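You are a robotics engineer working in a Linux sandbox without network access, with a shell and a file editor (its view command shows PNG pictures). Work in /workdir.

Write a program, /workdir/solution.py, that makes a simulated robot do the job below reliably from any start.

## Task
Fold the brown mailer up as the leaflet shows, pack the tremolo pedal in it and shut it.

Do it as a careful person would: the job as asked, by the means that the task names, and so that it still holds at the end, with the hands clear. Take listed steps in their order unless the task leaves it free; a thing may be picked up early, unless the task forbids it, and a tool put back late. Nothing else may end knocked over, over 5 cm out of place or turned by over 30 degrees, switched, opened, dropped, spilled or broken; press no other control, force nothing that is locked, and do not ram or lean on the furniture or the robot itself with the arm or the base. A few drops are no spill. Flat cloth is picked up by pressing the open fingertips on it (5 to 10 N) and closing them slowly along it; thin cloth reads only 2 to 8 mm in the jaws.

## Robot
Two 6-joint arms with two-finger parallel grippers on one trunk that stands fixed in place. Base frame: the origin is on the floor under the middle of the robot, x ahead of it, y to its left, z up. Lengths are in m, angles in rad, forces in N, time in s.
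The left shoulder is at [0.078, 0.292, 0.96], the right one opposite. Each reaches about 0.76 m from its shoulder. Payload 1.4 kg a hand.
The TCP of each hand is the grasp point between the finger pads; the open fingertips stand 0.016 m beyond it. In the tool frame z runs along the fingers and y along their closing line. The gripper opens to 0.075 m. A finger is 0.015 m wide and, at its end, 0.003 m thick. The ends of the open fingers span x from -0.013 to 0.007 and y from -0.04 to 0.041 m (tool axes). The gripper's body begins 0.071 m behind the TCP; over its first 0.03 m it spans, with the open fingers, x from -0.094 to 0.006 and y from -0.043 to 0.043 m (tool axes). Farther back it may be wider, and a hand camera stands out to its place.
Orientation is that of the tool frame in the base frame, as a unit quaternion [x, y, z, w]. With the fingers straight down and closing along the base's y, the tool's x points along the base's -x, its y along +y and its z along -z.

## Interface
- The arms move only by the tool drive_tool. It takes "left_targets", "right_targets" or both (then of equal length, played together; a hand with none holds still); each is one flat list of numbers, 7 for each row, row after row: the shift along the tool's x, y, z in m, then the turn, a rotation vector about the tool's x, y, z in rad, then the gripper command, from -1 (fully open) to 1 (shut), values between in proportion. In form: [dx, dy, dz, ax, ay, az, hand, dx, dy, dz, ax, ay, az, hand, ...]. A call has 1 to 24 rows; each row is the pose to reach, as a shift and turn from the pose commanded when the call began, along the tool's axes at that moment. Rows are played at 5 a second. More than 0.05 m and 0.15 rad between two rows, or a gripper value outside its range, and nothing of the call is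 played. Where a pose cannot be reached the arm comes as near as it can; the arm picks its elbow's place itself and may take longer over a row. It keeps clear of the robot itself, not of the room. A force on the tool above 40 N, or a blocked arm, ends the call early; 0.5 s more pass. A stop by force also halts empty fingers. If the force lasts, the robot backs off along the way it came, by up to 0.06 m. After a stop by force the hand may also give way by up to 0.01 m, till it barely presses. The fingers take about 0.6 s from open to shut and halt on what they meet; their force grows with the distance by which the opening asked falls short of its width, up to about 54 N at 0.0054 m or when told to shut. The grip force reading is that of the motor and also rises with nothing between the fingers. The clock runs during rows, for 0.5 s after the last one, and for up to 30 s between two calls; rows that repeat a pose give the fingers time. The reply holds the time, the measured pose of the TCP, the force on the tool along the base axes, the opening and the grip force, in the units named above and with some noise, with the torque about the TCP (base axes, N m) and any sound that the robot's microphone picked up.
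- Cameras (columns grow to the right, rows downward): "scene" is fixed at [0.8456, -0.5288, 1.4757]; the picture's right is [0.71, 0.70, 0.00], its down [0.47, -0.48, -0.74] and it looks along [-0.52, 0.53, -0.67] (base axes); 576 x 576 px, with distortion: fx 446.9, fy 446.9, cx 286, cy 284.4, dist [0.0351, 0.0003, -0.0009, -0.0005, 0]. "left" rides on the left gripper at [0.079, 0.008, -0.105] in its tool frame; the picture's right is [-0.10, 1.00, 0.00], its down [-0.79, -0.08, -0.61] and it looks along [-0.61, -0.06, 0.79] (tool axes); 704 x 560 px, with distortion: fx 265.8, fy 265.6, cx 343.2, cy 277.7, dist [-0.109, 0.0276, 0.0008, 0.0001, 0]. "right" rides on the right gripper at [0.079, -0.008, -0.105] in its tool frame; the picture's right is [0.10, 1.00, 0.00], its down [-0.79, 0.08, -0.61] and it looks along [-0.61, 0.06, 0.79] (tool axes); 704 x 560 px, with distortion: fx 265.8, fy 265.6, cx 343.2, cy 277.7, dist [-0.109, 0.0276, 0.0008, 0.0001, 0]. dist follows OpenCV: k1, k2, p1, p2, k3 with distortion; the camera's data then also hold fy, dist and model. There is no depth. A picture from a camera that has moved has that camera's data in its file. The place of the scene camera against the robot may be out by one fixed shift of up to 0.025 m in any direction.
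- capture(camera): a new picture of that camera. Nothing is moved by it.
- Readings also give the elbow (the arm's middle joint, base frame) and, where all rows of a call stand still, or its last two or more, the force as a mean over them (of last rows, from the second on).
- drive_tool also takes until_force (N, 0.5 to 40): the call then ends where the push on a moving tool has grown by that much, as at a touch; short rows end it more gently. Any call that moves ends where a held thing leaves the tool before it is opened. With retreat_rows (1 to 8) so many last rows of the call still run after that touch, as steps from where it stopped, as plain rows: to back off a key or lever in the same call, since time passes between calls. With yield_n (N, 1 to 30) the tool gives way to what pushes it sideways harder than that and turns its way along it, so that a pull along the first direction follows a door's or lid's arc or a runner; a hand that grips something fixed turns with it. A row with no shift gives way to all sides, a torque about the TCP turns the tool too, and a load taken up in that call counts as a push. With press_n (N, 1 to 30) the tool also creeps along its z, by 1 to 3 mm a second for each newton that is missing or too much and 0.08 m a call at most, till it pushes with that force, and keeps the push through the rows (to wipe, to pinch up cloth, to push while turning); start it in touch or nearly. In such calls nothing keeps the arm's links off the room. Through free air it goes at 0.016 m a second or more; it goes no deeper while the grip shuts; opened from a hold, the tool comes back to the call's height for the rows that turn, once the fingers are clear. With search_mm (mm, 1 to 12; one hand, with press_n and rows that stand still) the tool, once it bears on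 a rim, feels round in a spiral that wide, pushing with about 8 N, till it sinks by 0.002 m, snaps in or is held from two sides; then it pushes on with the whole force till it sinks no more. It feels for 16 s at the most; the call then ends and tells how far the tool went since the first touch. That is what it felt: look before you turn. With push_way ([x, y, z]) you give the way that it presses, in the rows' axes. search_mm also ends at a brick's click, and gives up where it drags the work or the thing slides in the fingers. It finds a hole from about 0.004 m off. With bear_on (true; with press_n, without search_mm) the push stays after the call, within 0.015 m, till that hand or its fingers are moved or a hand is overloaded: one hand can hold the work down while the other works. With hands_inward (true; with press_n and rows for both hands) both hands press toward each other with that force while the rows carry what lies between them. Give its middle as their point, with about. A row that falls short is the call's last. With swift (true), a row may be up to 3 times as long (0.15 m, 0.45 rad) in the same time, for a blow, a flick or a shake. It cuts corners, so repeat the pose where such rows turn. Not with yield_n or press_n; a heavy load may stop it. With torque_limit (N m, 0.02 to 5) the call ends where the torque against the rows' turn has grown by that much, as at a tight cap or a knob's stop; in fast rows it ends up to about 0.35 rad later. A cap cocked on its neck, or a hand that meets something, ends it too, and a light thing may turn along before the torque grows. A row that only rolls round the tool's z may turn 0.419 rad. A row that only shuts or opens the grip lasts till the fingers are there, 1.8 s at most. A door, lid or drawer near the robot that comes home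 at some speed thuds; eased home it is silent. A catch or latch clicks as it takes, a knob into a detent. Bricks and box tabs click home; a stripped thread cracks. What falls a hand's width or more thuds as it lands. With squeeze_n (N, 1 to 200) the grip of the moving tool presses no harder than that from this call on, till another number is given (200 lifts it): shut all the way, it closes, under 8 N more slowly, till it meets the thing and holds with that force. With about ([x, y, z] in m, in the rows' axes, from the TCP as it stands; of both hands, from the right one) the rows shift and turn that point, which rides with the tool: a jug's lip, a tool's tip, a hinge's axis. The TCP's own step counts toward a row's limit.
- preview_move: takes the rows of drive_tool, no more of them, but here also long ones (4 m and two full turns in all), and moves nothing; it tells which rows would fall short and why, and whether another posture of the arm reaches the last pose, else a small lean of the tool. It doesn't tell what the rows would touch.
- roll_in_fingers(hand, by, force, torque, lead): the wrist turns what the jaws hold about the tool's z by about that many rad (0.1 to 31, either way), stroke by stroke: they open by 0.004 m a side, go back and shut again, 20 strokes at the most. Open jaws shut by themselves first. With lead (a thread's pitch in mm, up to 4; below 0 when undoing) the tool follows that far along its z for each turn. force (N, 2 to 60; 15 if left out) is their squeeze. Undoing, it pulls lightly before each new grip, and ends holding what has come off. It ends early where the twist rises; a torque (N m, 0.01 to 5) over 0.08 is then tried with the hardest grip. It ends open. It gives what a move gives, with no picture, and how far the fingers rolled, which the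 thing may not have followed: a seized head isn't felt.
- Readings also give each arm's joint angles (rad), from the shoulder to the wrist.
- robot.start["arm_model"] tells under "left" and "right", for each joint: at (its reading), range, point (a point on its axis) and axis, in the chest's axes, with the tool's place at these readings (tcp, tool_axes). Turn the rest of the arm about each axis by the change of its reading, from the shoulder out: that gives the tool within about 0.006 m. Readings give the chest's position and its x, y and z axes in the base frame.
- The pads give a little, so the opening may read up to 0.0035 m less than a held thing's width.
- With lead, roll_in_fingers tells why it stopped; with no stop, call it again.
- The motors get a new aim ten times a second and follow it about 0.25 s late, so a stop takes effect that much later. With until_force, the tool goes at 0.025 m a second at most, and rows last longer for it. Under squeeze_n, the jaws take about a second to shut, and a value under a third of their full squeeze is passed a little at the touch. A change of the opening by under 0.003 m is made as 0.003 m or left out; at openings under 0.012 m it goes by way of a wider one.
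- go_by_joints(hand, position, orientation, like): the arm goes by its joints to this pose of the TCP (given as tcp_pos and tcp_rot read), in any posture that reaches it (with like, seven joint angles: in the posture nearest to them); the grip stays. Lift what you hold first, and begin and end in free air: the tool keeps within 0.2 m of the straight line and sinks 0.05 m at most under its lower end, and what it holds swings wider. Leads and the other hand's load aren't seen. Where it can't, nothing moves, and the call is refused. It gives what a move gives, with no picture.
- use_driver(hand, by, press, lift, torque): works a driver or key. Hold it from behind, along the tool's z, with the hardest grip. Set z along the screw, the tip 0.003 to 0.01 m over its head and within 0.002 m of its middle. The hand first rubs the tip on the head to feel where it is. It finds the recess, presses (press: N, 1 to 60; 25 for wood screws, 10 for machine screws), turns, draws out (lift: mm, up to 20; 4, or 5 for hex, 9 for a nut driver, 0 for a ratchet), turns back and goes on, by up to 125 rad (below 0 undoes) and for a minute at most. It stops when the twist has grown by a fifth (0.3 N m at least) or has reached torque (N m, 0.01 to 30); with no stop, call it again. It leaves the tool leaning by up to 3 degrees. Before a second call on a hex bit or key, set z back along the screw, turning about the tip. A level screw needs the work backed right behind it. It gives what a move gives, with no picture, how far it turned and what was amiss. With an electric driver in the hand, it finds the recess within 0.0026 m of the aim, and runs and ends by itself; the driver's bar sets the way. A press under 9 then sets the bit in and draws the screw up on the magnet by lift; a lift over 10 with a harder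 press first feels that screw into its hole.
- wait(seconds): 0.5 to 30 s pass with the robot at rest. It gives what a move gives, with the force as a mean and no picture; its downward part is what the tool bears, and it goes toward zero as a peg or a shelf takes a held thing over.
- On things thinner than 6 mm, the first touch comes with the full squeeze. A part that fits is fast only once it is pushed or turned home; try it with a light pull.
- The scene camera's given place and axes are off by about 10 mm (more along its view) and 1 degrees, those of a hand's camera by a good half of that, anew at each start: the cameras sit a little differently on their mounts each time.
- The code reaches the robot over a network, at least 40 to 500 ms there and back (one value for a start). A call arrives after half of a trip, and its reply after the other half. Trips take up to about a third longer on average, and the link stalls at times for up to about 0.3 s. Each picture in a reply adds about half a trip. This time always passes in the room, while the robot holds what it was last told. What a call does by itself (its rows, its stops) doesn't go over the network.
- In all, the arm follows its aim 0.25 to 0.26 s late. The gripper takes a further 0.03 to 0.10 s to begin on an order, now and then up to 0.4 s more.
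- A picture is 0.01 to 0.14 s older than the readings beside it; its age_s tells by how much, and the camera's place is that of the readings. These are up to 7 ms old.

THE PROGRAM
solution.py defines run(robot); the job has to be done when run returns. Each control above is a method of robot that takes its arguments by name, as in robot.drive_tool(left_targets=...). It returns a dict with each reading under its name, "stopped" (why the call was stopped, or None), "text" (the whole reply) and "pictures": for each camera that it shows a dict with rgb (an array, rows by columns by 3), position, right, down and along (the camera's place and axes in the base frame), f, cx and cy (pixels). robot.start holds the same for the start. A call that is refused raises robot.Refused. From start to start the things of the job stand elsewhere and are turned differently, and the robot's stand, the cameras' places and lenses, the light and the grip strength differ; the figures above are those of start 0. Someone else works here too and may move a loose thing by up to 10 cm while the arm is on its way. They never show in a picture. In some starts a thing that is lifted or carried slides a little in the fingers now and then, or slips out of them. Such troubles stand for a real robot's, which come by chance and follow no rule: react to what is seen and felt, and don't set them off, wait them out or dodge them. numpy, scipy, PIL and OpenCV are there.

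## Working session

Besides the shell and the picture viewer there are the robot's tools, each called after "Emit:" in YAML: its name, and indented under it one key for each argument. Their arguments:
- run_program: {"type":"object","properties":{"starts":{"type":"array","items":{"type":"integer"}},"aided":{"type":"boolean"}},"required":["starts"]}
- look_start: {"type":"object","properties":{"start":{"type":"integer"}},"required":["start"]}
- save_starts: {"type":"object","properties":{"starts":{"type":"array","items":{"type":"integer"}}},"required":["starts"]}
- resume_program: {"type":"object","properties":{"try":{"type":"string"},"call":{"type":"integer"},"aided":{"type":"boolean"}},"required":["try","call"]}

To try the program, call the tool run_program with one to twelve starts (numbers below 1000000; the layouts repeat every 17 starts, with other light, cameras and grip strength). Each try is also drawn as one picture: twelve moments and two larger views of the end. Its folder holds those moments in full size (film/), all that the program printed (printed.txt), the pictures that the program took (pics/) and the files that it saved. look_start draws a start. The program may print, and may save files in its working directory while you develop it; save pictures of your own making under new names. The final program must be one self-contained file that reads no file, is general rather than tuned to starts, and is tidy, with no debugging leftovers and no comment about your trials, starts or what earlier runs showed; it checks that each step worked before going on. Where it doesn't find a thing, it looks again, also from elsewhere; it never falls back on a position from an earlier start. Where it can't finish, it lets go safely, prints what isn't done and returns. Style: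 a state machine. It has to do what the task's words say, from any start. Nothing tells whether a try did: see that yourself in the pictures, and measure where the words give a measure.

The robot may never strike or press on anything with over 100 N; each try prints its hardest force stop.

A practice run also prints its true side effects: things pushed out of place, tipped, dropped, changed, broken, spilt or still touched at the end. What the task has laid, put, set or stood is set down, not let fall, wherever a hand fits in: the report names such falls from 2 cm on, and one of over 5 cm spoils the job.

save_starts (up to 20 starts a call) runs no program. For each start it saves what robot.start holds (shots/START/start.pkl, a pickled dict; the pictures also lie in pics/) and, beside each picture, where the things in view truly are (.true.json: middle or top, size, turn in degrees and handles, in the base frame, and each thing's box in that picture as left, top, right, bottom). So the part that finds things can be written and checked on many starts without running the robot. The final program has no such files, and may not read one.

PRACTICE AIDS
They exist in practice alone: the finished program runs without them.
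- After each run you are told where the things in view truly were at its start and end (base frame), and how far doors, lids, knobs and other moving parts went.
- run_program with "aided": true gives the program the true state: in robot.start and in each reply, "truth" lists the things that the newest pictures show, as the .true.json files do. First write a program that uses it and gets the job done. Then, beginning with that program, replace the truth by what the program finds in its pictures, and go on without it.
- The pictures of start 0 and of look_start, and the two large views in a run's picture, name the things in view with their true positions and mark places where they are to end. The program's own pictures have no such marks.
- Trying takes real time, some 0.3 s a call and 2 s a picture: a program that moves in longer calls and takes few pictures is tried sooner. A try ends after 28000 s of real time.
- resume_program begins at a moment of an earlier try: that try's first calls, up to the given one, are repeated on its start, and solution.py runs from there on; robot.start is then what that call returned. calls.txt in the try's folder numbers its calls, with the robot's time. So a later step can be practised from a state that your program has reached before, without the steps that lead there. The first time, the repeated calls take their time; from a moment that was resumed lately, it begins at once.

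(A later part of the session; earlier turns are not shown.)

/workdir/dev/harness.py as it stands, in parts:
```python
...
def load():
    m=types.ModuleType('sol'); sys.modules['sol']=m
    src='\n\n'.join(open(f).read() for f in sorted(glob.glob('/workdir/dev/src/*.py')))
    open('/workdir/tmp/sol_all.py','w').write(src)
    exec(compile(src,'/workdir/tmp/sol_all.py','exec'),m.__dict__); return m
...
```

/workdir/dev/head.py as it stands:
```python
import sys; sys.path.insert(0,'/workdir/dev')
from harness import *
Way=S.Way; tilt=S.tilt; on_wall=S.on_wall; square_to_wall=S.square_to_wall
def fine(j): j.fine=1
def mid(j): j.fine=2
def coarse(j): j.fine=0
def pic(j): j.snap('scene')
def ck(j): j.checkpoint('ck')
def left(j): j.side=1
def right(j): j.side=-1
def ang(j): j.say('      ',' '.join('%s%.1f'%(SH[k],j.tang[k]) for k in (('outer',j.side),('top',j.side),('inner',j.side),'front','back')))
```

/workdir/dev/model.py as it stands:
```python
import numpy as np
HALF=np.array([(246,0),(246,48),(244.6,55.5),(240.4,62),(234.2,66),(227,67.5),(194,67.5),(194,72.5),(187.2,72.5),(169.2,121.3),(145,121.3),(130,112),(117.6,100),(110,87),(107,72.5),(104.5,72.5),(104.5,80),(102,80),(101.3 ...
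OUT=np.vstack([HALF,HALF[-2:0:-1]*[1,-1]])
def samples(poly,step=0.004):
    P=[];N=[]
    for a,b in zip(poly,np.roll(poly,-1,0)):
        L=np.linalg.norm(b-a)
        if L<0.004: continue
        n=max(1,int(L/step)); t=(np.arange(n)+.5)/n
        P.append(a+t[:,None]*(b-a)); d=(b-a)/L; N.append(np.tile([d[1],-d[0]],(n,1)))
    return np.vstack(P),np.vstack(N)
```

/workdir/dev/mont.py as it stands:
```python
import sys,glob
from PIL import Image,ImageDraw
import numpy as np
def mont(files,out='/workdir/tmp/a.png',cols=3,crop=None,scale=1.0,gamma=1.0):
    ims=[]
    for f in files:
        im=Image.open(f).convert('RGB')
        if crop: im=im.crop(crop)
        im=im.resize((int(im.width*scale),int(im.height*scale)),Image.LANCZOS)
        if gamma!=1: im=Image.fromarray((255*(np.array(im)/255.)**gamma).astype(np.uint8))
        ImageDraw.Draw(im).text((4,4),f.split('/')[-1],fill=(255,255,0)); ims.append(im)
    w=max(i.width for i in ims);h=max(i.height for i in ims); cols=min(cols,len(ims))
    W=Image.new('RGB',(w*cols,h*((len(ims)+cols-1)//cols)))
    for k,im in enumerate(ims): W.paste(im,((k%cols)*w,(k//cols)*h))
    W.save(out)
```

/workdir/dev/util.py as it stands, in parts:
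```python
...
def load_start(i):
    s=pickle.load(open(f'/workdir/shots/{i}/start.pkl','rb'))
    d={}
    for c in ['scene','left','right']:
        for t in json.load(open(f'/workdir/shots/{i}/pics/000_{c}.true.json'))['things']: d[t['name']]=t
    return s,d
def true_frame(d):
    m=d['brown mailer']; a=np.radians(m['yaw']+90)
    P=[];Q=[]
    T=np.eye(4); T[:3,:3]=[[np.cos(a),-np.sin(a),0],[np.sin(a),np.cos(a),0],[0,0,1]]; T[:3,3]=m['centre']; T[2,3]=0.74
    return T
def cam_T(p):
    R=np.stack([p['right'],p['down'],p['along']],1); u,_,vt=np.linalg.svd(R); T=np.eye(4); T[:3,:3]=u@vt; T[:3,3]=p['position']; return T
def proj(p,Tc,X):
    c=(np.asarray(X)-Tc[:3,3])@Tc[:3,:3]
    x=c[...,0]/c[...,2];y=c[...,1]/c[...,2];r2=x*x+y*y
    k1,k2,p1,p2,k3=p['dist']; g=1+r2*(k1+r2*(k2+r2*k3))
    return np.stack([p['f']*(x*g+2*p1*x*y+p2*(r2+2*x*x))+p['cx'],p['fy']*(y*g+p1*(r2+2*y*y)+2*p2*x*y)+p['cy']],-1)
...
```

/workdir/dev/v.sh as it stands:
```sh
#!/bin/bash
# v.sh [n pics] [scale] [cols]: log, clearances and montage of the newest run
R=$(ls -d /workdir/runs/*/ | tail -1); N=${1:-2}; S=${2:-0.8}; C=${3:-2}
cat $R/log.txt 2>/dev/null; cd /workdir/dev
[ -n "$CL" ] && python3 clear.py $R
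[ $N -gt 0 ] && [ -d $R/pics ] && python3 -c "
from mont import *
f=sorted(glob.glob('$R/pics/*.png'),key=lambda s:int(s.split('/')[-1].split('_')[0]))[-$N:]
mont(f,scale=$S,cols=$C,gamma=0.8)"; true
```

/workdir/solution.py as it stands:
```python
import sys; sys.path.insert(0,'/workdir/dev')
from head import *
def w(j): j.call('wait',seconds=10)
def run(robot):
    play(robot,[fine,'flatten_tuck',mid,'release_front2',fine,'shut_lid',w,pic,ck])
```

Emit:
resume_program:
  try: "074_start15"
  call: 200
  aided: true

```text
start 15: the program ran to its end; ended at 551 s after 30 calls; force stops 0; side effects: none; picture: runs/077_start15/film.png
truly, at the start (base frame, m): brown mailer middle [0.38, 0.055, 0.741], turned -80.0 degrees; tremolo pedal middle [0.605, -0.161, 0.756], turned 73.0 degrees; brown mailer inside top [0.384, 0.055, 0.743], turned -80.0 degrees; brown mailer left front ear middle [0.29, 0.141, 0.741], turned to -0.0 degrees (shut 90.0, open 0.0); brown mailer left outer wall middle [0.361, 0.166, 0.741], turned to -0.0 degrees (shut 90.0, open 0.0); brown mailer front wall middle [0.306, 0.042, 0.741], turned to 0.0 degrees (shut 90.0, open 0.0); brown mailer right front ear middle [0.324, -0.056, 0.741], turned to -0.0 degrees (shut 90.0, open 0.0); brown mailer left wall top middle [0.355, 0.198, 0.741], turned to -0.0 degrees (shut 90.0, open 0.0); brown mailer right inner wall middle [0.41, -0.119, 0.741], turned to -0.0 degrees (shut 90.0, open 0.0); brown mailer right wall top middle [0.404, -0.088, 0.741], turned to -0.0 degrees (shut 90.0, open 0.0); brown mailer right outer wall middle [0.399, -0.056, 0.741], turned to -0.0 degrees (shut 90.0, open 0.0); brown mailer left inner wall middle [0.35, 0.229, 0.741],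 turned to -0.0 degrees (shut 90.0, open 0.0); brown mailer left back ear middle [0.436, 0.166, 0.741], turned to 0.0 degrees (shut 90.0, open 0.0); brown mailer back wall middle [0.454, 0.068, 0.741], turned to -0.0 degrees (shut 90.0, open 0.0); brown mailer right back ear middle [0.469, -0.031, 0.741], turned to 0.0 degrees (shut 90.0, open 0.0); brown mailer left lid wing middle [0.511, 0.172, 0.741], turned to 0.0 degrees (shut 90.0, open 0.0)
truly, at the end (base frame, m): brown mailer middle [0.408, 0.008, 0.741], turned -94.0 degrees; tremolo pedal middle [0.408, 0.012, 0.759], turned 84.0 degrees; brown mailer right wall top middle [0.403, -0.072, 0.8], turned to 84.0 degrees (shut 90.0, open 0.0); brown mailer left wall top middle [0.413, 0.088, 0.8], turned to 85.7 degrees (shut 90.0, open 0.0); brown mailer lid middle [0.408, 0.008, 0.798], turned to 90.9 degrees (shut 90.0, open 0.0); brown mailer right lid wing middle [0.405, -0.065, 0.777], turned to 88.9 degrees (shut 90.0, open 0.0); tremolo rate knob middle [0.405, -0.014, 0.78], turned to 140.0 degrees (shut 0.0, open 270.0); brown mailer right inner wall middle [0.403, -0.069, 0.772], turned to 95.2 degrees (shut 90.0, open 0.0); brown mailer right outer wall middle [0.403, -0.076, 0.771], turned to 89.5 degrees (shut 90.0, open 0.0); brown mailer left outer wall middle [0.413, 0.091, 0.771], turned to 89.5 degrees (shut 90.0, open 0.0); brown mailer left front ear middle [0.386, 0.089, 0.769], turned to 89.4 degrees (shut 90.0, open 0.0); brown mailer left lid wing middle [0.414, 0.08, 0.777], turned to 88.9 degrees (shut 90.0, open 0.0); brown mailer left inner wall middle [0.412, 0.084, 0.772], turned to 93.5 degrees (shut 90.0, open 0.0); brown mailer tuck flap middle [0.364, 0.01, 0.771], turned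 to 88.7 degrees (shut 90.0, open 0.0); brown mailer front wall middle [0.361, 0.011, 0.77], turned to 89.1 degrees (shut 90.0, open 0.0); tremolo footswitch middle [0.409, 0.04, 0.781], slid to -0.0 (shut 0.0, open 0.003)
truly, parts that move: brown mailer left front ear turns from 90 (shut) to 0 (open) degrees: -0 at the start, -0 to 89.4 on the way, 89.4 at the end; brown mailer left outer wall turns from 90 (shut) to 0 (open) degrees: -0 at the start, -0 to 89.5 on the way, 89.5 at the end; brown mailer front wall turns from 90 (shut) to 0 (open) degrees: 0 at the start, 0 to 90.1 on the way, 89.1 at the end; brown mailer right front ear turns from 90 (shut) to 0 (open) degrees: -0 at the start, -0 to -0 on the way, -0 at the end; brown mailer left wall top turns from 90 (shut) to 0 (open) degrees: -0 at the start, -0 to 85.9 on the way, 85.7 at the end; brown mailer right inner wall turns from 90 (shut) to 0 (open) degrees: -0 at the start, -0 to 95.2 on the way, 95.2 at the end; brown mailer right wall top turns from 90 (shut) to 0 (open) degrees: -0 at the start, -0 to 84 on the way, 84 at the end; brown mailer right outer wall turns from 90 (shut) to 0 (open) degrees: -0 at the start, -0 to 89.5 on the way, 89.5 at the end
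```

```bash
cd /workdir; dev/v.sh 1 1.4 1 | cut -c1-250
```

```text
201 flatten_tu: R[20,-38,214] F[-1,-1,0] w19 
202 flatten_tu: R[42,-22,197] F[1,0,0] w19 
203 flatten_tu: R[32,-23,190] F[1,-1,2] w19 
204 flatten_tu: R[22,-23,179] F[-1,0,2] w19 T55
205 flatten_tu: R[13,-24,160] F[-1,0,4] w19 L1 T77
206 flatten_tu: R[11,-23,151] F[-2,0,5] w19 T88
207 flatten_tu: R[7,-24,140] F[-1,1,3] w30 L6 T105
208 flatten_tu: R[12,-25,137] F[-2,-1,4] w45 L4 T112
209 flatten_tu: R[22,-24,131] F[-3,-1,3] w45 L2 T128
210 flatten_tu: R[45,-25,117] F[-1,0,2] w37 L5 T131
== flatten_tuck call 211 t=518 lfe89 lo90 F90 rfe89 lt86 ri95 rt84 ro90 li94 lbe89 B90 rbe89 lw87 rw87 L5 T131
212 release_fr: L[-45,32,44] F[0,0,1] w20 
213 let_go: L[-45,80,100] F[0,0,0] w20 
214 release_fr: L[-29,161,110] F[0,0,-1] w20 
== release_front2 call 215 t=524 lfe89 lo90 F90 rfe89 lt86 ri95 rt84 ro90 li94 lbe89 B90 rbe89 lw87 rw87 L5 T131
216 shut_lid: R[40,-25,114] F[1,1,2] w34 box[0,-2,-1,0,0] B91 L6 T134
217 shut_lid: R[22,-26,111] F[1,0,2] w32 box[-6,-2,-2,0,0] L15 T138
218 shut_lid: g3 R[10,-25,105] F[3,1,3] w32 box[-7,-2,-2,0,0] L28 T140
219 shut_lid: g4 R[0,-25,96] F[3,-1,3] w32 box[-7,-2,-3,0,0] L42
220 shut_lid: g3 R[-6,-25,87] F[0,-1,4] w32 box[-7,-2,-3,0,0] rw88 L55 T134
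221 shut_lid: R[-8,-24,78] F[0,-2,5] w44 box[-7,-2,-3,0,0] lw88 L67 T106
222 shut_lid: R[-10,-24,69] F[0,-1,3] w44 box[-7,-2,-3,0,0] L79 T99
223 shut_lid: R[-11,-25,59] F[0,1,5] w44 box[-7,-2,-3,0,0] L91 T88
224 shut_lid: R[-13,-27,57] F[2,0,15] w44 box[-7,-2,-3,0,0] 
225 shut_lid: R[-13,-23,61] F[0,1,0] w44 box[-7,-2,-3,0,0] 
226 shut_lid: R[-20,-59,138] F[-1,0,-2] w44 box[-7,-2,-3,0,0] 
== shut_lid call 227 t=540 lfe89 lo90 F89 rfe89 lt86 ri95 rt84 ro90 li94 lbe89 B91 rbe89 lw89 rw89 L91 T89
== ck call 230 t=551 lfe89 lo90 F89 rfe89 lt86 ri95 rt84 ro90 li94 lbe89 B91 rbe89 lw89 rw89 L91 T89
```

```bash
cd /workdir/dev; grep -il "click\|sound" ../runs/077_start15/texts.txt; cat top2.py util.py fit0.py fit1.py fit2.py; python3 top2.py
```

```text
from util import *
from model import OUT
ims=[]
for i in range(17):
    s,d=load_start(i); p=s['pictures']['scene']; Tc=cam_T(p); res=0.0032
    x=np.arange(0.95,0.12,-res); y=np.arange(0.55,-0.4,-res); X,Y=np.meshgrid(x,y,indexing='ij')
    px=proj(p,Tc,np.stack([X,Y,X*0+0.74],-1)).astype(np.float32)
    im=cv2.remap(p['rgb'],px[...,0],px[...,1],cv2.INTER_LINEAR).copy()
    f=lambda P:np.stack([(0.55-P[:,1])/res,(0.95-P[:,0])/res],1).astype(np.int32)
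    P=OUT+[0.42,0.04]; cv2.polylines(im,[f(P)],True,(0,255,255))
    for gx in np.arange(.2,.91,.1):
        for gy in np.arange(-.3,.51,.1): cv2.circle(im,tuple(f(np.array([[gx,gy]]))[0].tolist()),1,(255,0,0) if abs(gy)>.01 else (255,255,0),-1)
    cv2.putText(im,'%d'%i,(5,15),0,0.5,(255,255,0)); ims.append(im)
ims+= [ims[0]*0]
Image.fromarray(np.vstack([np.hstack(ims[k:k+6]) for k in range(0,18,6)])).save('../tmp/a.png')
import json,pickle,numpy as np,cv2
from PIL import Image
def load_pic(path):
    p=json.load(open(path[:-4]+'.json'))
    for k in ['position','right','down','along','dist']: p[k]=np.array(p[k],float)
    p['rgb']=np.array(Image.open(path).convert('RGB'))
    return p
def load_start(i):
    s=pickle.load(open(f'/workdir/shots/{i}/start.pkl','rb'))
    d={}
    for c in ['scene','left','right']:
        for t in json.load(open(f'/workdir/shots/{i}/pics/000_{c}.true.json'))['things']: d[t['name']]=t
    return s,d
def true_frame(d):
    m=d['brown mailer']; a=np.radians(m['yaw']+90)
    P=[];Q=[]
    T=np.eye(4); T[:3,:3]=[[np.cos(a),-np.sin(a),0],[np.sin(a),np.cos(a),0],[0,0,1]]; T[:3,3]=m['centre']; T[2,3]=0.74
    return T
def cam_T(p):
    R=np.stack([p['right'],p['down'],p['along']],1); u,_,vt=np.linalg.svd(R); T=np.eye(4); T[:3,:3]=u@vt; T[:3,3]=p['position']; return T
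def proj(p,Tc,X):
    c=(np.asarray(X)-Tc[:3,3])@Tc[:3,:3]
    x=c[...,0]/c[...,2];y=c[...,1]/c[...,2];r2=x*x+y*y
    k1,k2,p1,p2,k3=p['dist']; g=1+r2*(k1+r2*(k2+r2*k3))
    return np.stack([p['f']*(x*g+2*p1*x*y+p2*(r2+2*x*x))+p['cx'],p['fy']*(y*g+p1*(r2+2*y*y)+2*p2*x*y)+p['cy']],-1)
def rectify(p,Tc,res=0.0003,z=0.003):
    # Tc: camera in mailer frame
    u=np.arange(0.26,-0.12,-res); v=np.arange(0.22,-0.22,-res)
    U,V=np.meshgrid(u,v,indexing='ij')
    px=proj(p,Tc,np.stack([U,V,U*0+z],-1)).astype(np.float32)
    return cv2.remap(p['rgb'],px[...,0],px[...,1],cv2.INTER_CUBIC)
from util import *
from lib0 import *
from model import *
from scipy.ndimage import map_coordinates
P2,N2=samples(OUT)
keep=~((np.abs(np.abs(P2[:,0])-0.049)<0.003)&(np.abs(P2[:,1])<0.124)&(np.abs(P2[:,1])>0.075))&~((np.abs(P2[:,0]-0.106)<0.006)&(np.abs(P2[:,1])<0.09))
P2,N2=P2[keep],N2[keep]
P3=np.c_[P2,np.full(len(P2),0.0027)]; N3=np.c_[N2,np.zeros(len(P2))]
def chroma(rgb):
    f=cv2.GaussianBlur(rgb.astype(np.float32),(0,0),0.8)
    return (f[...,0]-f[...,2])/(f.sum(2)/3+10), f.mean(2)
def fit(p,Tc,ranges=(30,20,12,8,5,3,3,3)):
    C,L=chroma(p['rgb']); H,W=C.shape
    dark=cv2.dilate((L<45).astype(np.uint8),np.ones((5,5),np.uint8))
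    Cs=np.clip(C,0.1,0.45)
    for rg in ranges:
        a=proj(p,Tc,P3); t=proj(p,Tc,P3+np.c_[-N3[:,1],N3[:,0],N3[:,2]]*0.001)-a; o=proj(p,Tc,P3+N3*0.001)-a
        n=np.c_[t[:,1],-t[:,0]]; n/=np.linalg.norm(n,axis=1)[:,None]; n*=np.sign((n*o).sum(1))[:,None]
        s=np.arange(-rg-2,rg+2.01,0.5); q=a[:,None]+s[None,:,None]*n[:,None]
        v=map_coordinates(Cs,[q[...,1],q[...,0]],order=1,mode='nearest'); dk=map_coordinates(dark,[q[...,1],q[...,0]],order=0,cval=1)
        g=(v[:,:-4]-v[:,4:])*(dk[:,2:-2]==0); sc=g*(1-0.3*(s[2:-2]/rg)**2)
        k=np.clip(sc.argmax(1),1,g.shape[1]-2); i=np.arange(len(k)); gm=g[i,k]
        den=g[i,k-1]-2*gm+g[i,k+1]; d=s[2:-2][k]+np.clip(0.25*(g[i,k-1]-g[i,k+1])/np.where(den<-1e-6,den,-1),-.3,.3)
        zc=((P3-Tc[:3,3])@Tc[:3,:3]); ok=(gm>0.06)&(zc[:,2]>0.03)&(np.linalg.norm(zc[:,:2],axis=1)<1.7*zc[:,2])
        tgt=a+d[:,None]*n
        for it in range(6):
            def res(x):
                T=Tc@pose(x[:3],rotv(x[3:])); return ((proj(p,T,P3[ok])-tgt[ok])*n[ok]).sum(1)
            r=res(np.zeros(6)); J=np.stack([(res(np.eye(6)[j]*1e-5)-r)/1e-5 for j in range(6)],1)
            w=1/(1+(r/(0.25*rg))**2)
            x=-np.linalg.solve(J.T@(J*w[:,None])+np.diag([1e4]*3+[1e2]*3)*rg**2/10,J.T@(w*r)); Tc=Tc@pose(x[:3],rotv(x[3:]))
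    return Tc,ok.sum(),np.median(np.abs(r)),ok,r
if __name__=='__main__':
  out={}
  for run in ['004_start6','004_start15','004_start8']:
    st,log=pickle.load(open(f'../runs/{run}/log.pkl','rb'))
    Tm=true_frame({t['name']:t for t in st['truth']})
    ims=[];out[run]=[]
    for h,T,r,p in log:
        Tc0=inv(Tm)@cam_T(p); Tc,n,e,ok,res=fit(p,Tc0)
        mount=inv(read_pose(r,h))@cam_T(p)
        Tt=Tm@Tc@inv(mount); Tr=read_pose(r,h)
        if run=='004_start15': print(h,n,round(e,2),np.round((Tt[:3,3]-Tr[:3,3])*1000,1),np.round(np.degrees(logR(Tt[:3,:3]@Tr[:3,:3].T)),1),np.round(mount[:3,3]*1000,1))
        out[run].append((h,T,r,Tm@Tc,mount,n,e))
        im=p['rgb'].copy()
        for x,y in proj(p,Tc,P3[ok]): cv2.circle(im,(int(round(x)),int(round(y))),1,(255,0,0),-1)
        ims.append(im)
        if np.linalg.norm(T[:3,3]-Tr[:3,3])>0.006: print([l for l in r['text'].split('\n') if 'short' in l or 'note' in l], [k for k in r if not k.startswith(('left_','right_'))])
    if run=='004_start15': Image.fromarray(np.vstack([np.hstack(ims[i:i+2]) for i in (0,16)])).save('../tmp/a.png')
  pickle.dump(out,open('../tmp/fits.pkl','wb'))
from util import *
from lib0 import *
from scipy.optimize import least_squares
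np.set_printoptions(precision=2,suppress=True,linewidth=160)
out=pickle.load(open('../tmp/fits.pkl','rb'))
def gtau(k,q):
    T,P,A=k.fk(q,True); tau=np.zeros(6)
    # point masses
    grip=T[:3,3]+T[:3,:3]@[-0.04,0,-0.11]
    ms=[(1,(P[1]+P[2])/2,1.47),(2,(P[2]+P[3])/2,0.98),(3,(P[3]+P[4])/2,0.47),(4,P[5],0.4),(5,grip,0.7)]
    for j,c,m in ms:
        for i in range(j+1): tau[i]+=np.cross(c-P[i],[0,0,-9.81*m])@A[i]
    return tau
for run,L in out.items():
    st,log=pickle.load(open(f'../runs/{run}/log.pkl','rb'))
    for h in ('left','right'):
        k=Kin(st['arm_model'][h]); D=[]
        M=inv(read_pose(st,h))@cam_T(st['pictures'][h])
        qp=None
        for (hh,T,r,Tc,mount,n,e),l in zip(L,log):
            if hh!=h: continue
            q,_,_=k.ik(cam_T(l[3])@inv(M),joints(r,h),clip=False)
            qc,_,_=k.ik(T,q,clip=False)
            if e<0.45 and n>80 and np.abs(qc-q).max()<.1: D.append((q,Tc,gtau(k,q),np.sign(q-qp) if qp is not None else np.zeros(6),qc-q))
            qp=q
        for mode in range(5):
            def res(x,pr=True):
                R=[]
                for q,Tc,tau,sg,lag in D:
                    qq=q+x[:6]
                    if mode>=1: qq=qq+x[15:21]*tau
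                    if mode in(2,4): qq=qq+x[21:27]*sg
                    if mode>=3: qq=qq+x[27:33]*np.tanh(tau/0.1)
                    T=pose([x[12],x[13],0],rotv([0,0,x[14]]))@k.fk(qq)@M@pose(x[6:9],rotv(x[9:12]))
                    a=T@inv(M);b=Tc@inv(M)
                    R.append(np.r_[(a[:3,3]-b[:3,3])*1000,np.degrees(logR(a[:3,:3]@b[:3,:3].T))*3])
                R=np.array(R)
                if not pr: return R
                return np.r_[R.ravel(),x[:6]/0.05,x[6:9]/0.004,x[9:12]/0.01,x[12:14]/0.001,x[14]/0.004,x[15:21]/0.01,x[21:33]/0.005]
            s=least_squares(res,np.zeros(33)); R=res(s.x,False)
            print(run,h,mode,len(D),'rms',R.std(0)/[1,1,1,3,3,3], end=' ')
            if mode==0: print('dq',np.degrees(s.x[:6]),'m',s.x[6:9]*1000,np.degrees(s.x[9:12]))
            elif mode==4: print('\n   dq',np.degrees(s.x[:6]),'c',np.degrees(s.x[15:21]),'b',np.degrees(s.x[21:27]),'gb',np.degrees(s.x[27:33]))
            else: print()
from fit0 import *
from scipy.optimize import least_squares
np.set_printoptions(precision=2,suppress=True,linewidth=200)
out=pickle.load(open('../tmp/fits.pkl','rb'))
exec(open('fit1.py').read().split('def gtau')[1].split('for run')[0].join(['def gtau','']))
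ALL={}
for run,L in out.items():
    st,log=pickle.load(open(f'../runs/{run}/log.pkl','rb'))
    Tm=true_frame({t['name']:t for t in st['truth']})
    for h in ('left','right'):
        k=Kin(st['arm_model'][h]); D=[]
        M=inv(read_pose(st,h))@cam_T(st['pictures'][h])
        qp=None
        for (hh,T,r,Tc,mount,n,e),l in zip(L,log):
            if hh!=h: continue
            q,_,_=k.ik(cam_T(l[3])@inv(M),joints(r,h),clip=False)
            qc,_,_=k.ik(T,q,clip=False)
            if np.abs(qc-q).max()<.1: D.append([q,Tc,gtau(k,q),np.sign(q-qp) if qp is not None else np.zeros(6),qc-q,l[3],e,n])
            qp=q
        def model(x,d): return pose([x[12],x[13],0],rotv([0,0,x[14]]))@k.fk(d[0]+x[:6]+x[15:21]*d[2])@M@pose(x[6:9],rotv(x[9:12]))
        def res(x,pr=True):
            R=[]
            for d in D:
                a=model(x,d)@inv(M);b=d[1]@inv(M)
                R.append(np.r_[(a[:3,3]-b[:3,3])*1000,np.degrees(logR(a[:3,:3]@b[:3,:3].T))*3])
            R=np.array(R)
            if not pr: return R
            return np.r_[R.ravel(),x[:6]/0.05,x[6:9]/0.01,x[9:12]/0.01,x[12:14]/0.001,x[14]/0.004,x[15:21]/0.005]
        s=least_squares(res,np.zeros(21),loss='soft_l1')
        for d in D:
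            Tc,n,e,ok,_=fit(d[5],inv(Tm)@model(s.x,d),(12,8,5,3,3,3)); d[1]=Tm@Tc; d[6]=e; d[7]=n
        s=least_squares(res,s.x,loss='soft_l1'); R=res(s.x,False)
        print(run,h,'rms',R.std(0)/[1,1,1,3,3,3],'dq',np.degrees(s.x[:6]),'m',s.x[6:9]*1000,np.degrees(s.x[9:12]),'c',np.degrees(s.x[15:]))
        ALL[run,h]=(s.x,M,D)
        if R.std(0).max()>1.3:
            for d,r in zip(D,R): print('   ',r/[1,1,1,3,3,3],d[7],round(d[6],2),d[0],d[2][3:],d[3])
pickle.dump(ALL,open('../tmp/cal.pkl','wb'))
```

View /workdir/tmp/a.png

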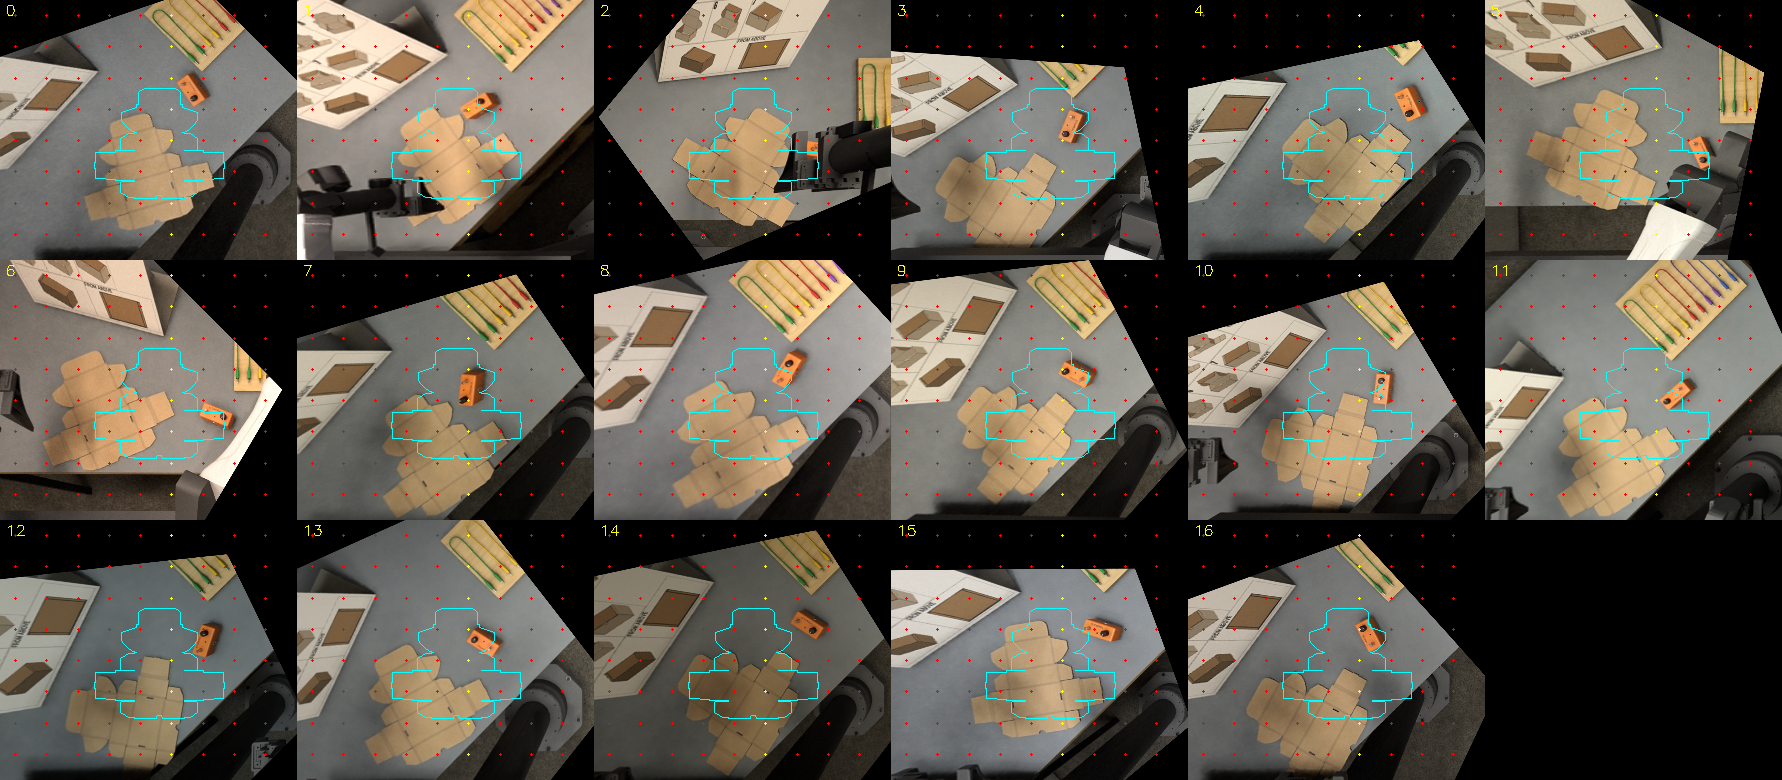

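```bash
cd /workdir/dev; cat > /tmp/c1.py <<'E'
import sys; sys.path.insert(0,'/workdir/dev')
from util import *
ims=[]
for i in range(17):
    s,d=load_start(i); Tm=true_frame(d); o='%2d'%i
    for c in ('scene','left'):
        p=s['pictures'][c]; Tc=cam_T(p); f=cv2.GaussianBlur(p['rgb'].astype(np.float32),(0,0),0.8)+4; w=np.log(f[...,0]/f[...,2]); g=np.log(f[...,0]/f[...,1])
        X,Y=np.meshgrid(np.arange(.3,.66,.01),np.arange(-.1,.26,.01)); px=proj(p,Tc,np.stack([X,Y,X*0+.74],-1)).reshape(-1,2).astype(int); px=px[(px>0).all(1)&(px[:,0]<w.shape[1])&(px[:,1]<w.shape[0])]
        W=w[px[:,1],px[:,0]]; G=g[px[:,1],px[:,0]]; Lm=f.mean(2)[px[:,1],px[:,0]]; t=np.percentile(W,20); tg=np.median(G[W<t+.1]); card=(W>t+.35)&(G<tg+.45)
        ped=(g-tg>.5)&(f.mean(2)>40)
        o+=' | t%.2f sd%.2f L%3d card %.2f %.2f L%3d ped %.2f %.2f'%(t,W[W<t+.2].std(),np.median(Lm[W<t+.1]),np.median(W[card])-t,np.median(G[card])-tg,np.median(Lm[card]),np.median(w[ped])-t,np.median(g[ped])-tg)
        if i in (1,2,14,11): ims.append(cv2.resize(np.hstack([p['rgb'][:560,:576],cv2.applyColorMap(np.clip((w-t)*200+50,0,255).astype(np.uint8),cv2.COLORMAP_JET)[:560,:576,::-1]]),None,fx=.7,fy=.7))
    print(o)
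Image.fromarray(np.vstack([np.hstack(ims[k:k+2]) for k in range(0,8,2)])).save('../tmp/a.png')
print({k:v for k,v in p.items() if k!='rgb'}); print([ (k,v) for k,v in s.items() if k.startswith('left_tcp')], s.keys())
for i in range(17):
    s,d=load_start(i); print(i,s['pictures']['scene']['position'],np.round(s['pictures']['scene']['along'],2),round(s['pictures']['scene']['f']),s['left_tcp_pos'],s['right_tcp_pos'])
E
python3 /tmp/c1.py 2>&1 | grep -v Warn; ls ../runs/004_start15; cat exp.py | head -40
```

```text
 0 | t0.01 sd0.03 L133 card 0.46 0.19 L152 ped 1.19 0.69 | t0.03 sd0.06 L155 card 0.45 0.18 L180 ped 1.07 0.72
 1 | t0.11 sd0.05 L154 card 0.45 0.18 L172 ped 1.19 0.61 | t-0.10 sd0.06 L120 card 0.46 0.19 L151 ped 1.09 0.72
 2 | t0.09 sd0.05 L138 card 0.47 0.19 L154 ped 1.27 0.56 | t0.02 sd0.05 L138 card 0.47 0.19 L152 ped 1.35 0.59
 3 | t0.00 sd0.02 L142 card 0.45 0.18 L164 ped 1.18 0.60 | t-0.04 sd0.06 L157 card 0.45 0.18 L176 ped 1.16 0.68
 4 | t-0.03 sd0.02 L131 card 0.48 0.19 L144 ped 1.28 0.58 | t0.05 sd0.06 L138 card 0.48 0.19 L159 ped 1.15 0.76
 5 | t0.08 sd0.03 L137 card 0.46 0.18 L160 ped 1.06 0.53 | t0.10 sd0.06 L137 card 0.46 0.19 L158 ped 1.46 0.62
 6 | t0.15 sd0.02 L148 card 0.47 0.19 L166 ped 1.15 0.56 | t0.02 sd0.07 L158 card 0.46 0.19 L173 ped 1.35 0.63
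 7 | t0.05 sd0.03 L116 card 0.48 0.19 L130 ped 1.35 0.63 | t0.09 sd0.06 L112 card 0.48 0.19 L141 ped 1.21 0.67
 8 | t0.03 sd0.03 L143 card 0.47 0.19 L155 ped 1.14 0.65 | t0.04 sd0.06 L141 card 0.47 0.19 L155 ped 1.09 0.71
 9 | t0.05 sd0.03 L147 card 0.47 0.19 L163 ped 1.24 0.64 | t0.03 sd0.06 L146 card 0.46 0.19 L163 ped 1.07 0.73
10 | t0.04 sd0.03 L143 card 0.46 0.18 L166 ped 1.18 0.60 | t0.03 sd0.06 L149 card 0.45 0.18 L179 ped 1.22 0.69
11 | t0.01 sd0.03 L153 card 0.47 0.19 L178 ped 1.09 0.57 | t0.04 sd0.07 L134 card 0.46 0.19 L160 ped 1.17 0.70
12 | t-0.08 sd0.02 L108 card 0.49 0.20 L122 ped 1.30 0.60 | t-0.03 sd0.06 L120 card 0.48 0.19 L134 ped 1.16 0.76
13 | t-0.01 sd0.02 L128 card 0.48 0.19 L149 ped 1.09 0.54 | t0.04 sd0.06 L116 card 0.48 0.19 L138 ped 1.19 0.69
14 | t0.09 sd0.03 L 83 card 0.51 0.20 L 87 ped 1.21 0.56 | t0.11 sd0.07 L119 card 0.48 0.20 L124 ped 1.10 0.76
15 | t-0.04 sd0.04 L141 card 0.46 0.19 L155 ped 1.24 0.56 | t0.13 sd0.10 L113 card 0.36 0.18 L129 ped 1.00 0.73
16 | t0.01 sd0.02 L114 card 0.48 0.19 L133 ped 1.15 0.55 | t-0.01 sd0.06 L117 card 0.48 0.19 L133 ped 1.17 0.79
{'position': array([0.2156, 0.1678, 1.1124]), 'right': array([0.1023, 0.9947, 0.0022]), 'down': array([ 0.7815, -0.0818,  0.6185]), 'along': array([ 0.6153, -0.0616, -0.7859]), 'f': 265.8, 'cx': 343.2, 'cy': 277.7, 'fy': 265.6, 'dist': array([-1.09e-01,  2.76e-02,  8.00e-04,  1.00e-04,  0.00e+00]), 'model': 'radial', 'age_s': 0.017}
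[('left_tcp_pos', [0.2951, 0.1594, 1.009]), ('left_tcp_rot', [0.002, 1.0, 0.0, 0.004])] dict_keys(['stopped', 'text', 'time', 'left_tcp_pos', 'left_tcp_rot', 'left_wrist_force', 'left_moment', 'left_width', 'left_grasp_force', 'left_joint angles', 'left_elbow', 'right_tcp_pos', 'right_tcp_rot', 'right_wrist_force', 'right_moment', 'right_width', 'right_grasp_force', 'right_joint angles', 'right_elbow', 'chest position', 'chest axes', 'pictures', 'arm_model'])
0 [ 0.8456 -0.5288  1.4757] [-0.52  0.53 -0.67] 447 [0.2823, 0.1778, 1.023] [0.278, -0.4375, 1.011]
1 [ 0.5306 -1.4943  2.2287] [-0.05  0.76 -0.65] 770 [0.3159, 0.1125, 0.9918] [0.3177, -0.1039, 0.9534]
2 [0.2048 0.5663 1.4994] [ 0.37 -0.51 -0.78] 747 [0.2923, 0.1618, 1.0167] [0.2831, -0.4314, 0.9525]
3 [ 0.437 -0.494  1.587] [-0.13  0.62 -0.77] 648 [0.302, 0.2548, 0.9527] [0.299, -0.3957, 0.9522]
4 [ 0.7766 -0.6299  1.3188] [-0.44  0.7  -0.57] 641 [0.2655, 0.0624, 0.9993] [0.3342, -0.2096, 0.989]
5 [ 0.326  -0.5888  1.5324] [ 0.14  0.7  -0.7 ] 664 [0.3601, 0.3203, 0.9528] [0.2939, -0.4135, 0.9512]
6 [ 0.0939 -0.4232  1.6306] [ 0.33  0.55 -0.77] 724 [0.3549, 0.2519, 0.9513] [0.2883, -0.4226, 0.9522]
7 [ 0.9508 -0.8071  1.4911] [-0.47  0.7  -0.53] 770 [0.3597, 0.1657, 0.9529] [0.3074, -0.1297, 0.9529]
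8 [ 0.8578 -0.5898  1.3872] [-0.54  0.6  -0.6 ] 407 [0.2637, 0.0747, 0.9907] [0.2544, -0.4651, 1.0083]
9 [ 0.8095 -0.5572  1.4708] [-0.36  0.69 -0.63] 610 [0.2721, 0.1944, 1.0242] [0.3735, -0.4523, 0.9499]
10 [ 0.6813 -0.437   1.6167] [-0.31  0.52 -0.8 ] 661 [0.3701, 0.2751, 0.9526] [0.3616, -0.4732, 0.9506]
11 [ 0.8573 -0.9752  2.0839] [-0.29  0.64 -0.72] 770 [0.3126, 0.2434, 0.9525] [0.2859, -0.4241, 0.9818]
12 [ 0.7503 -0.6788  1.3941] [-0.36  0.74 -0.57] 678 [0.3017, 0.1464, 0.9746] [0.3424, -0.5077, 0.9515]
13 [ 0.9568 -0.5432  1.8361] [-0.4   0.51 -0.76] 770 [0.3127, 0.2422, 1.0229] [0.2926, -0.4116, 0.9511]
14 [ 0.7705 -0.5291  1.4148] [-0.38  0.61 -0.69] 563 [0.3195, 0.0965, 0.9531] [0.3113, -0.1203, 0.9809]
15 [ 0.6652 -0.6443  1.3111] [-0.28  0.77 -0.58] 656 [0.3151, 0.1095, 0.9539] [0.3094, -0.1256, 0.9538]
16 [ 0.7955 -0.3778  1.3894] [-0.5   0.54 -0.68] 515 [0.2951, 0.1594, 1.009] [0.3193, -0.1034, 0.953]
calls.txt
film
film.png
log.pkl
pics
printed.txt
solution.py
from lib0 import *
from util import true_frame
exec(open('/workdir/dev/fit1.py').read().split('def gtau')[1].split('for run')[0].join(['def gtau','']))
SH={'front wall':'F','back wall':'B','lid':'L','tuck flap':'T'}
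for s in ('left','right'):
    for n,a in (('front ear','fe'),('back ear','be'),('outer wall','o'),('wall top','t'),('inner wall','i'),('lid wing','w')): SH[s+' '+n]=s[0]+a
COMP=1/np.array([240,300,250,15,13.5,10.])
TIP=np.array([0.001,0,0.016])
def ori(yaw=0,pitch=0,roll=0): return Rz(yaw)@Ry(pitch)@Rx(roll)@DOWN
def lean(yaw,du=0,dv=0):
    "hand turned by yaw, its body leaning by du deg toward +u and dv toward +v"
    return rotv(np.radians([-dv,du,0]))@Rz(yaw)@DOWN
class X(Bot):
    def __init__(s,robot,run='004_start15'):
        super().__init__(robot)
        s.cal=pickle.load(open('/workdir/tmp/cal.pkl','rb')); s.run=run
        st0,_=pickle.load(open(f'/workdir/runs/{run}/log.pkl','rb'))
        s.kin={h:Kin(st0['arm_model'][h]) for h in s.cmd}
        s.M=true_frame({t['name']:t for t in st0['truth']}); s.M0=s.M.copy()
        s.q={h:joints(s.r,h) for h in s.cmd}
        s.goal={h:s.where(h,True) for h in s.cmd}
        s.F={h:np.zeros(3) for h in s.cmd}; s.at={h:np.zeros(3) for h in s.cmd}; s.f=open('log.txt','w'); s.n=0
    def refresh(s):
        d={t['name']:t for t in s.r['truth']}; M=true_frame(d); s.goal={h:inv(M)@s.M@s.goal[h] for h in s.cmd}; s.M=M
    def B(s,h):
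        x=s.cal[s.run,h][0]; return pose([x[12],x[13],0],rotv([0,0,x[14]]))
    def where(s,h,cmd=False):
        x=s.cal[s.run,h][0]; k=s.kin[h]; q=k.ik(s.cmd[h] if cmd else read_pose(s.r,h),joints(s.r,h),clip=False)[0]
        T=inv(s.M)@s.B(h)@k.fk(q+x[:6]+x[15:21]*gtau(k,q))
        return pose(T[:3,3]+T[:3,:3]@TIP,T[:3,:3])
    def tocmd(s,h,P,F=np.zeros(3),at=np.zeros(3)):
        x=s.cal[s.run,h][0]; k=s.kin[h]
        T=inv(s.B(h))@s.M@pose(P[:3,3]-P[:3,:3]@TIP,P[:3,:3])
        q,e1,e2=k.ik(T,s.q[h],clip=False); q=q-x[:6]-x[15:21]*gtau(k,q); s.q[h]=q
        if np.any(F):
            Tq,J=k.jac(q); Fw=s.M[:3,:3]@F; q=q+COMP*(J.T@np.r_[Fw,np.cross(Tq[:3,:3]@(TIP+at),Fw)])
        if (q<k.rng[:,0]).any() or (q>k.rng[:,1]).any() or e1>1e-3: print('LIMIT',h,q.round(2),file=s.f)
        return k.fk(q)
    def go(s,tag='',step=15,ang=0.1,hold=0,kw={},**ways):
        "ways: hand -> list of (p_mm,R,g)"
```

View /workdir/tmp/a.png

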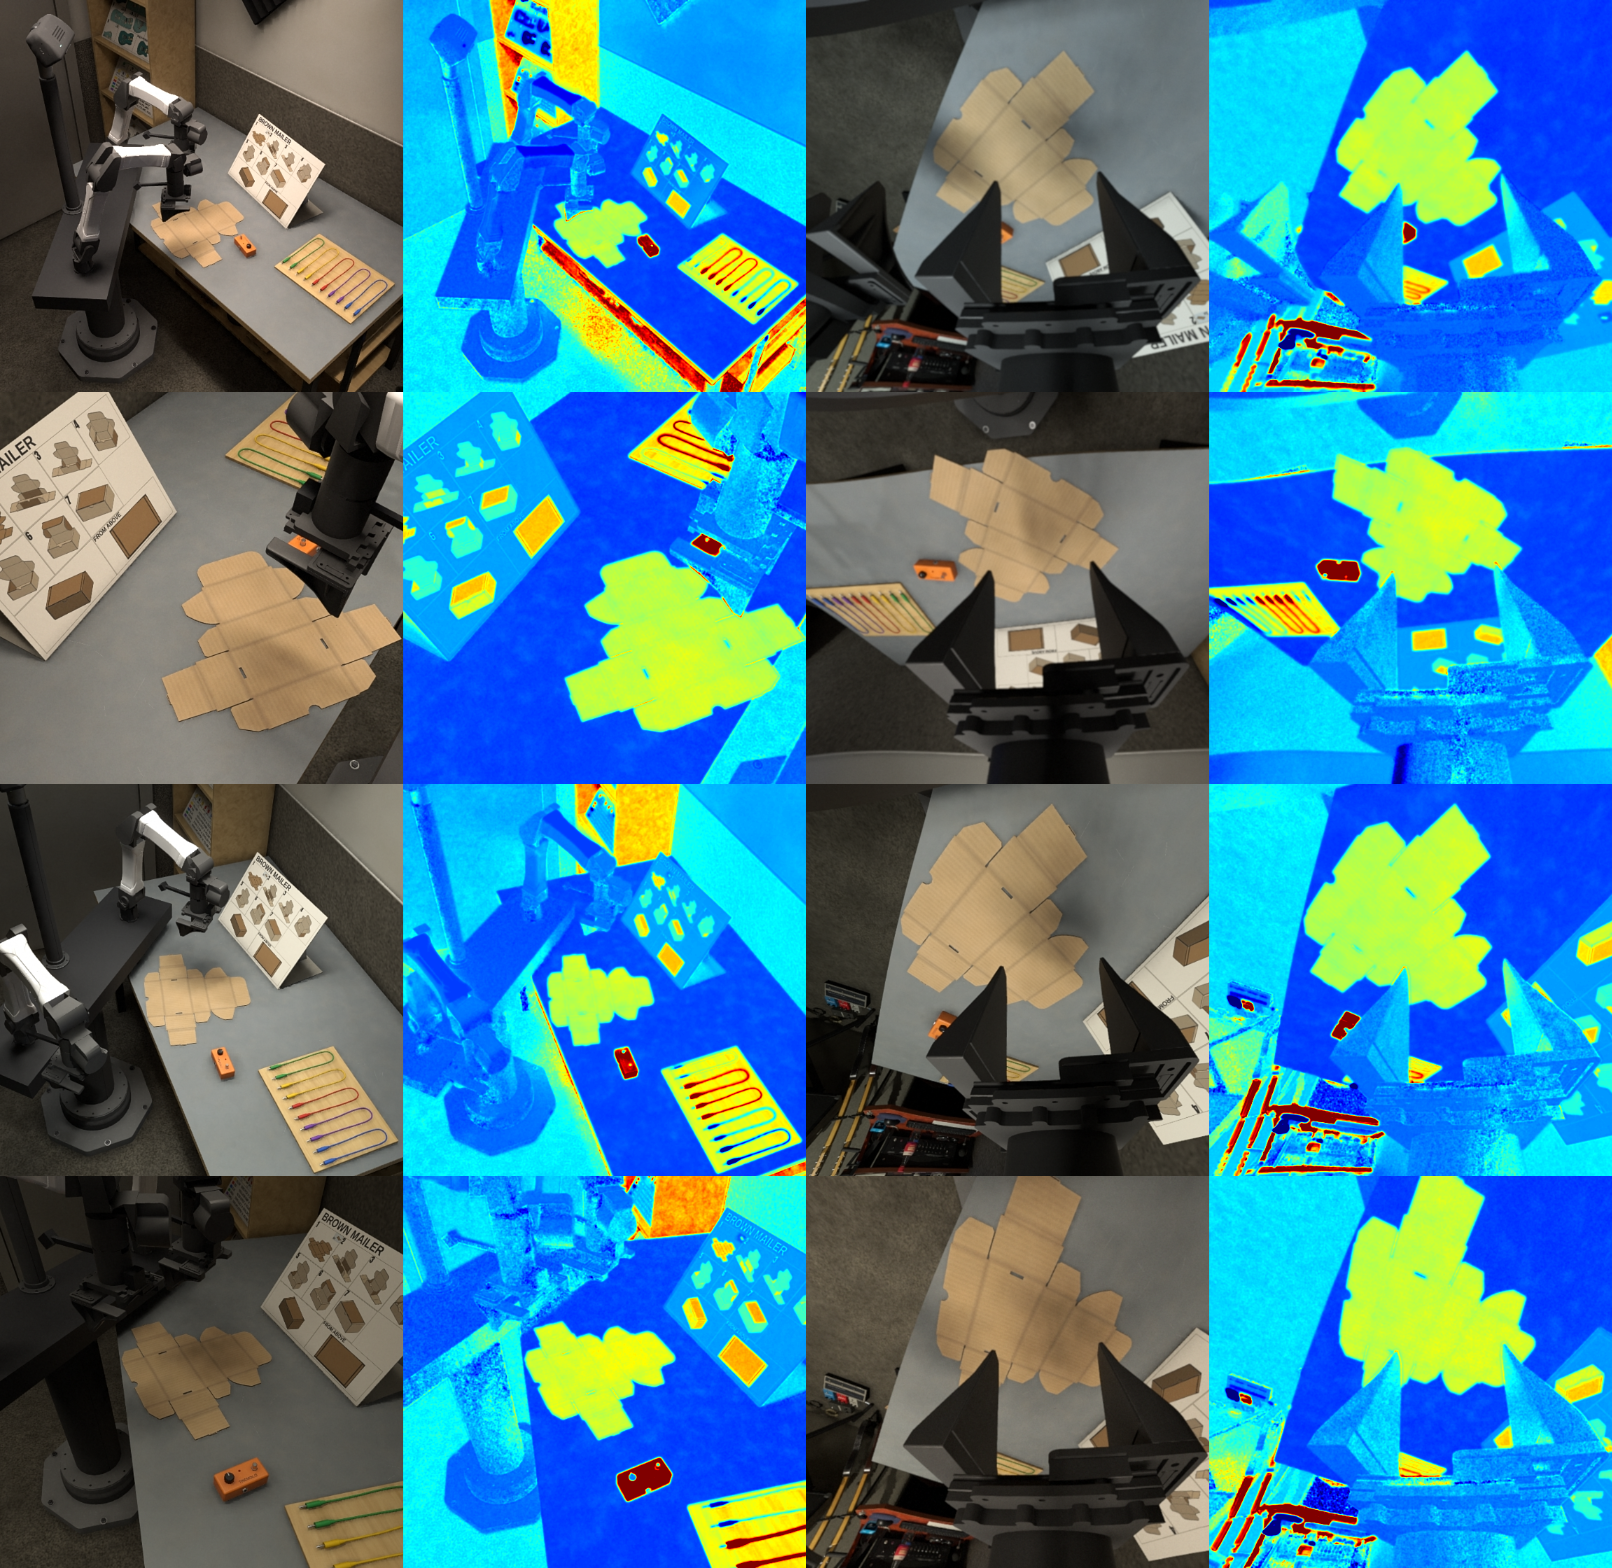

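```bash
cd /workdir; cat runs/004_start15/solution.py | tail -30; cd dev; python3 fit2.py 2>&1 | grep rms; python3 -c "
import pickle,numpy as np
C=pickle.load(open('../tmp/cal.pkl','rb'))
for k,v in C.items(): print(k,np.round(v[0][12:15]*1000,2))"
```

```text
import sys; sys.path.insert(0,'/workdir/dev')
from lib0 import *
def run(robot):
    b=Bot(robot); rng=np.random.default_rng(0)
    tr={t['name']:t for t in robot.start['truth']}; m=tr['brown mailer']; c=np.array(m['centre'])
    log=[]
    kin={h:Kin(robot.start['arm_model'][h]) for h in b.cmd}
    for h,sg in (('left',1),('right',-1)):
        o='right' if h=='left' else 'left'
        b.jump(o,pose([0.3,-sg*0.42,1.0],DOWN))
        n=0
        while n<14:
            p=c+[rng.uniform(-.06,.1),rng.uniform(-.1,.1),rng.uniform(.05,.13)]
            R=Rz(-sg*rng.uniform(-50,100))@Ry(rng.uniform(-30,15))@Rx(rng.uniform(-25,25))@DOWN
            T=pose(p,R); q,e1,e2=kin[h].ik(T,joints(b.r,h))
            if e1>1e-3 or e2>1e-2: continue
            n+=1
            r=b.move(h,T,g=[-1,1,0,1][n%4])
            pic=robot.capture(camera=h)['pictures'][h]
            log.append((h,T,{k:v for k,v in r.items() if k!='pictures'},pic))
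            print(h,np.round((read_pose(r,h)[:3,3]-p)*1000,1),np.round(np.degrees(logR(read_pose(r,h)[:3,:3]@R.T)),2),np.round((kin[h].fk(joints(r,h))[:3,3]-r[h+'_tcp_pos'])*1000,1),r[h+'_wrist_force'])
    pickle.dump((robot.start,log),open('log.pkl','wb'))
004_start6 left rms [3.37 1.43 2.71 0.28 0.61 0.1 ] dq [-2.86  2.2  -5.24  7.79 -0.79 -0.29] m [-3.91  6.26  3.37] [-0.12 -0.11 -0.04] c [ 0.   -0.05  0.82  0.43  0.05 -0.  ]
004_start6 right rms [0.46 0.6  0.38 0.11 0.13 0.18] dq [-0.22  0.85  0.47 -0.49 -0.51  2.8 ] m [-0.8   2.06 -9.66] [ 0.19 -0.16 -0.01] c [ 0.   -0.   -0.1  -0.02  0.03  0.  ]
004_start15 left rms [0.54 0.55 0.38 0.17 0.19 0.18] dq [-1.37  0.34 -1.25  1.28 -1.3   0.32] m [-3.19  1.17  1.12] [0.17 0.14 0.12] c [-0.   -0.    0.24  0.31  0.03  0.  ]
004_start15 right rms [0.99 0.94 0.58 0.12 0.16 0.17] dq [-0.54  1.37 -1.22  1.23  0.18 -4.33] m [ 7.13 -3.17 22.4 ] [0.07 0.33 0.05] c [-0.   -0.03  0.05  0.29  0.05 -0.  ]
004_start8 left rms [0.68 0.85 0.9  0.18 0.49 0.36] dq [ 0.39 -1.39 -0.32 -0.87  1.02 -0.06] m [-3.44  4.46 -4.5 ] [0.47 0.25 0.22] c [-0.    0.09  0.24  0.33  0.03 -0.  ]
004_start8 right rms [2.35 1.91 2.53 0.49 0.64 0.23] dq [-0.69  1.43 -1.09  1.83 -0.29 -1.81] m [-0.89 -6.98 13.02] [-0.57  0.15  0.04] c [-0.   -0.01 -0.03  0.24  0.11 -0.  ]
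('004_start6', 'left') [ 16.31   0.63 -27.2 ]
('004_start6', 'right') [-0.52  0.16 -2.47]
('004_start15', 'left') [ 1.05  0.2  -5.09]
('004_start15', 'right') [ 0.84  1.21 12.38]
('004_start8', 'left') [-0.05  0.36  0.53]
('004_start8', 'right') [ 0.39 -0.43  1.36]
```

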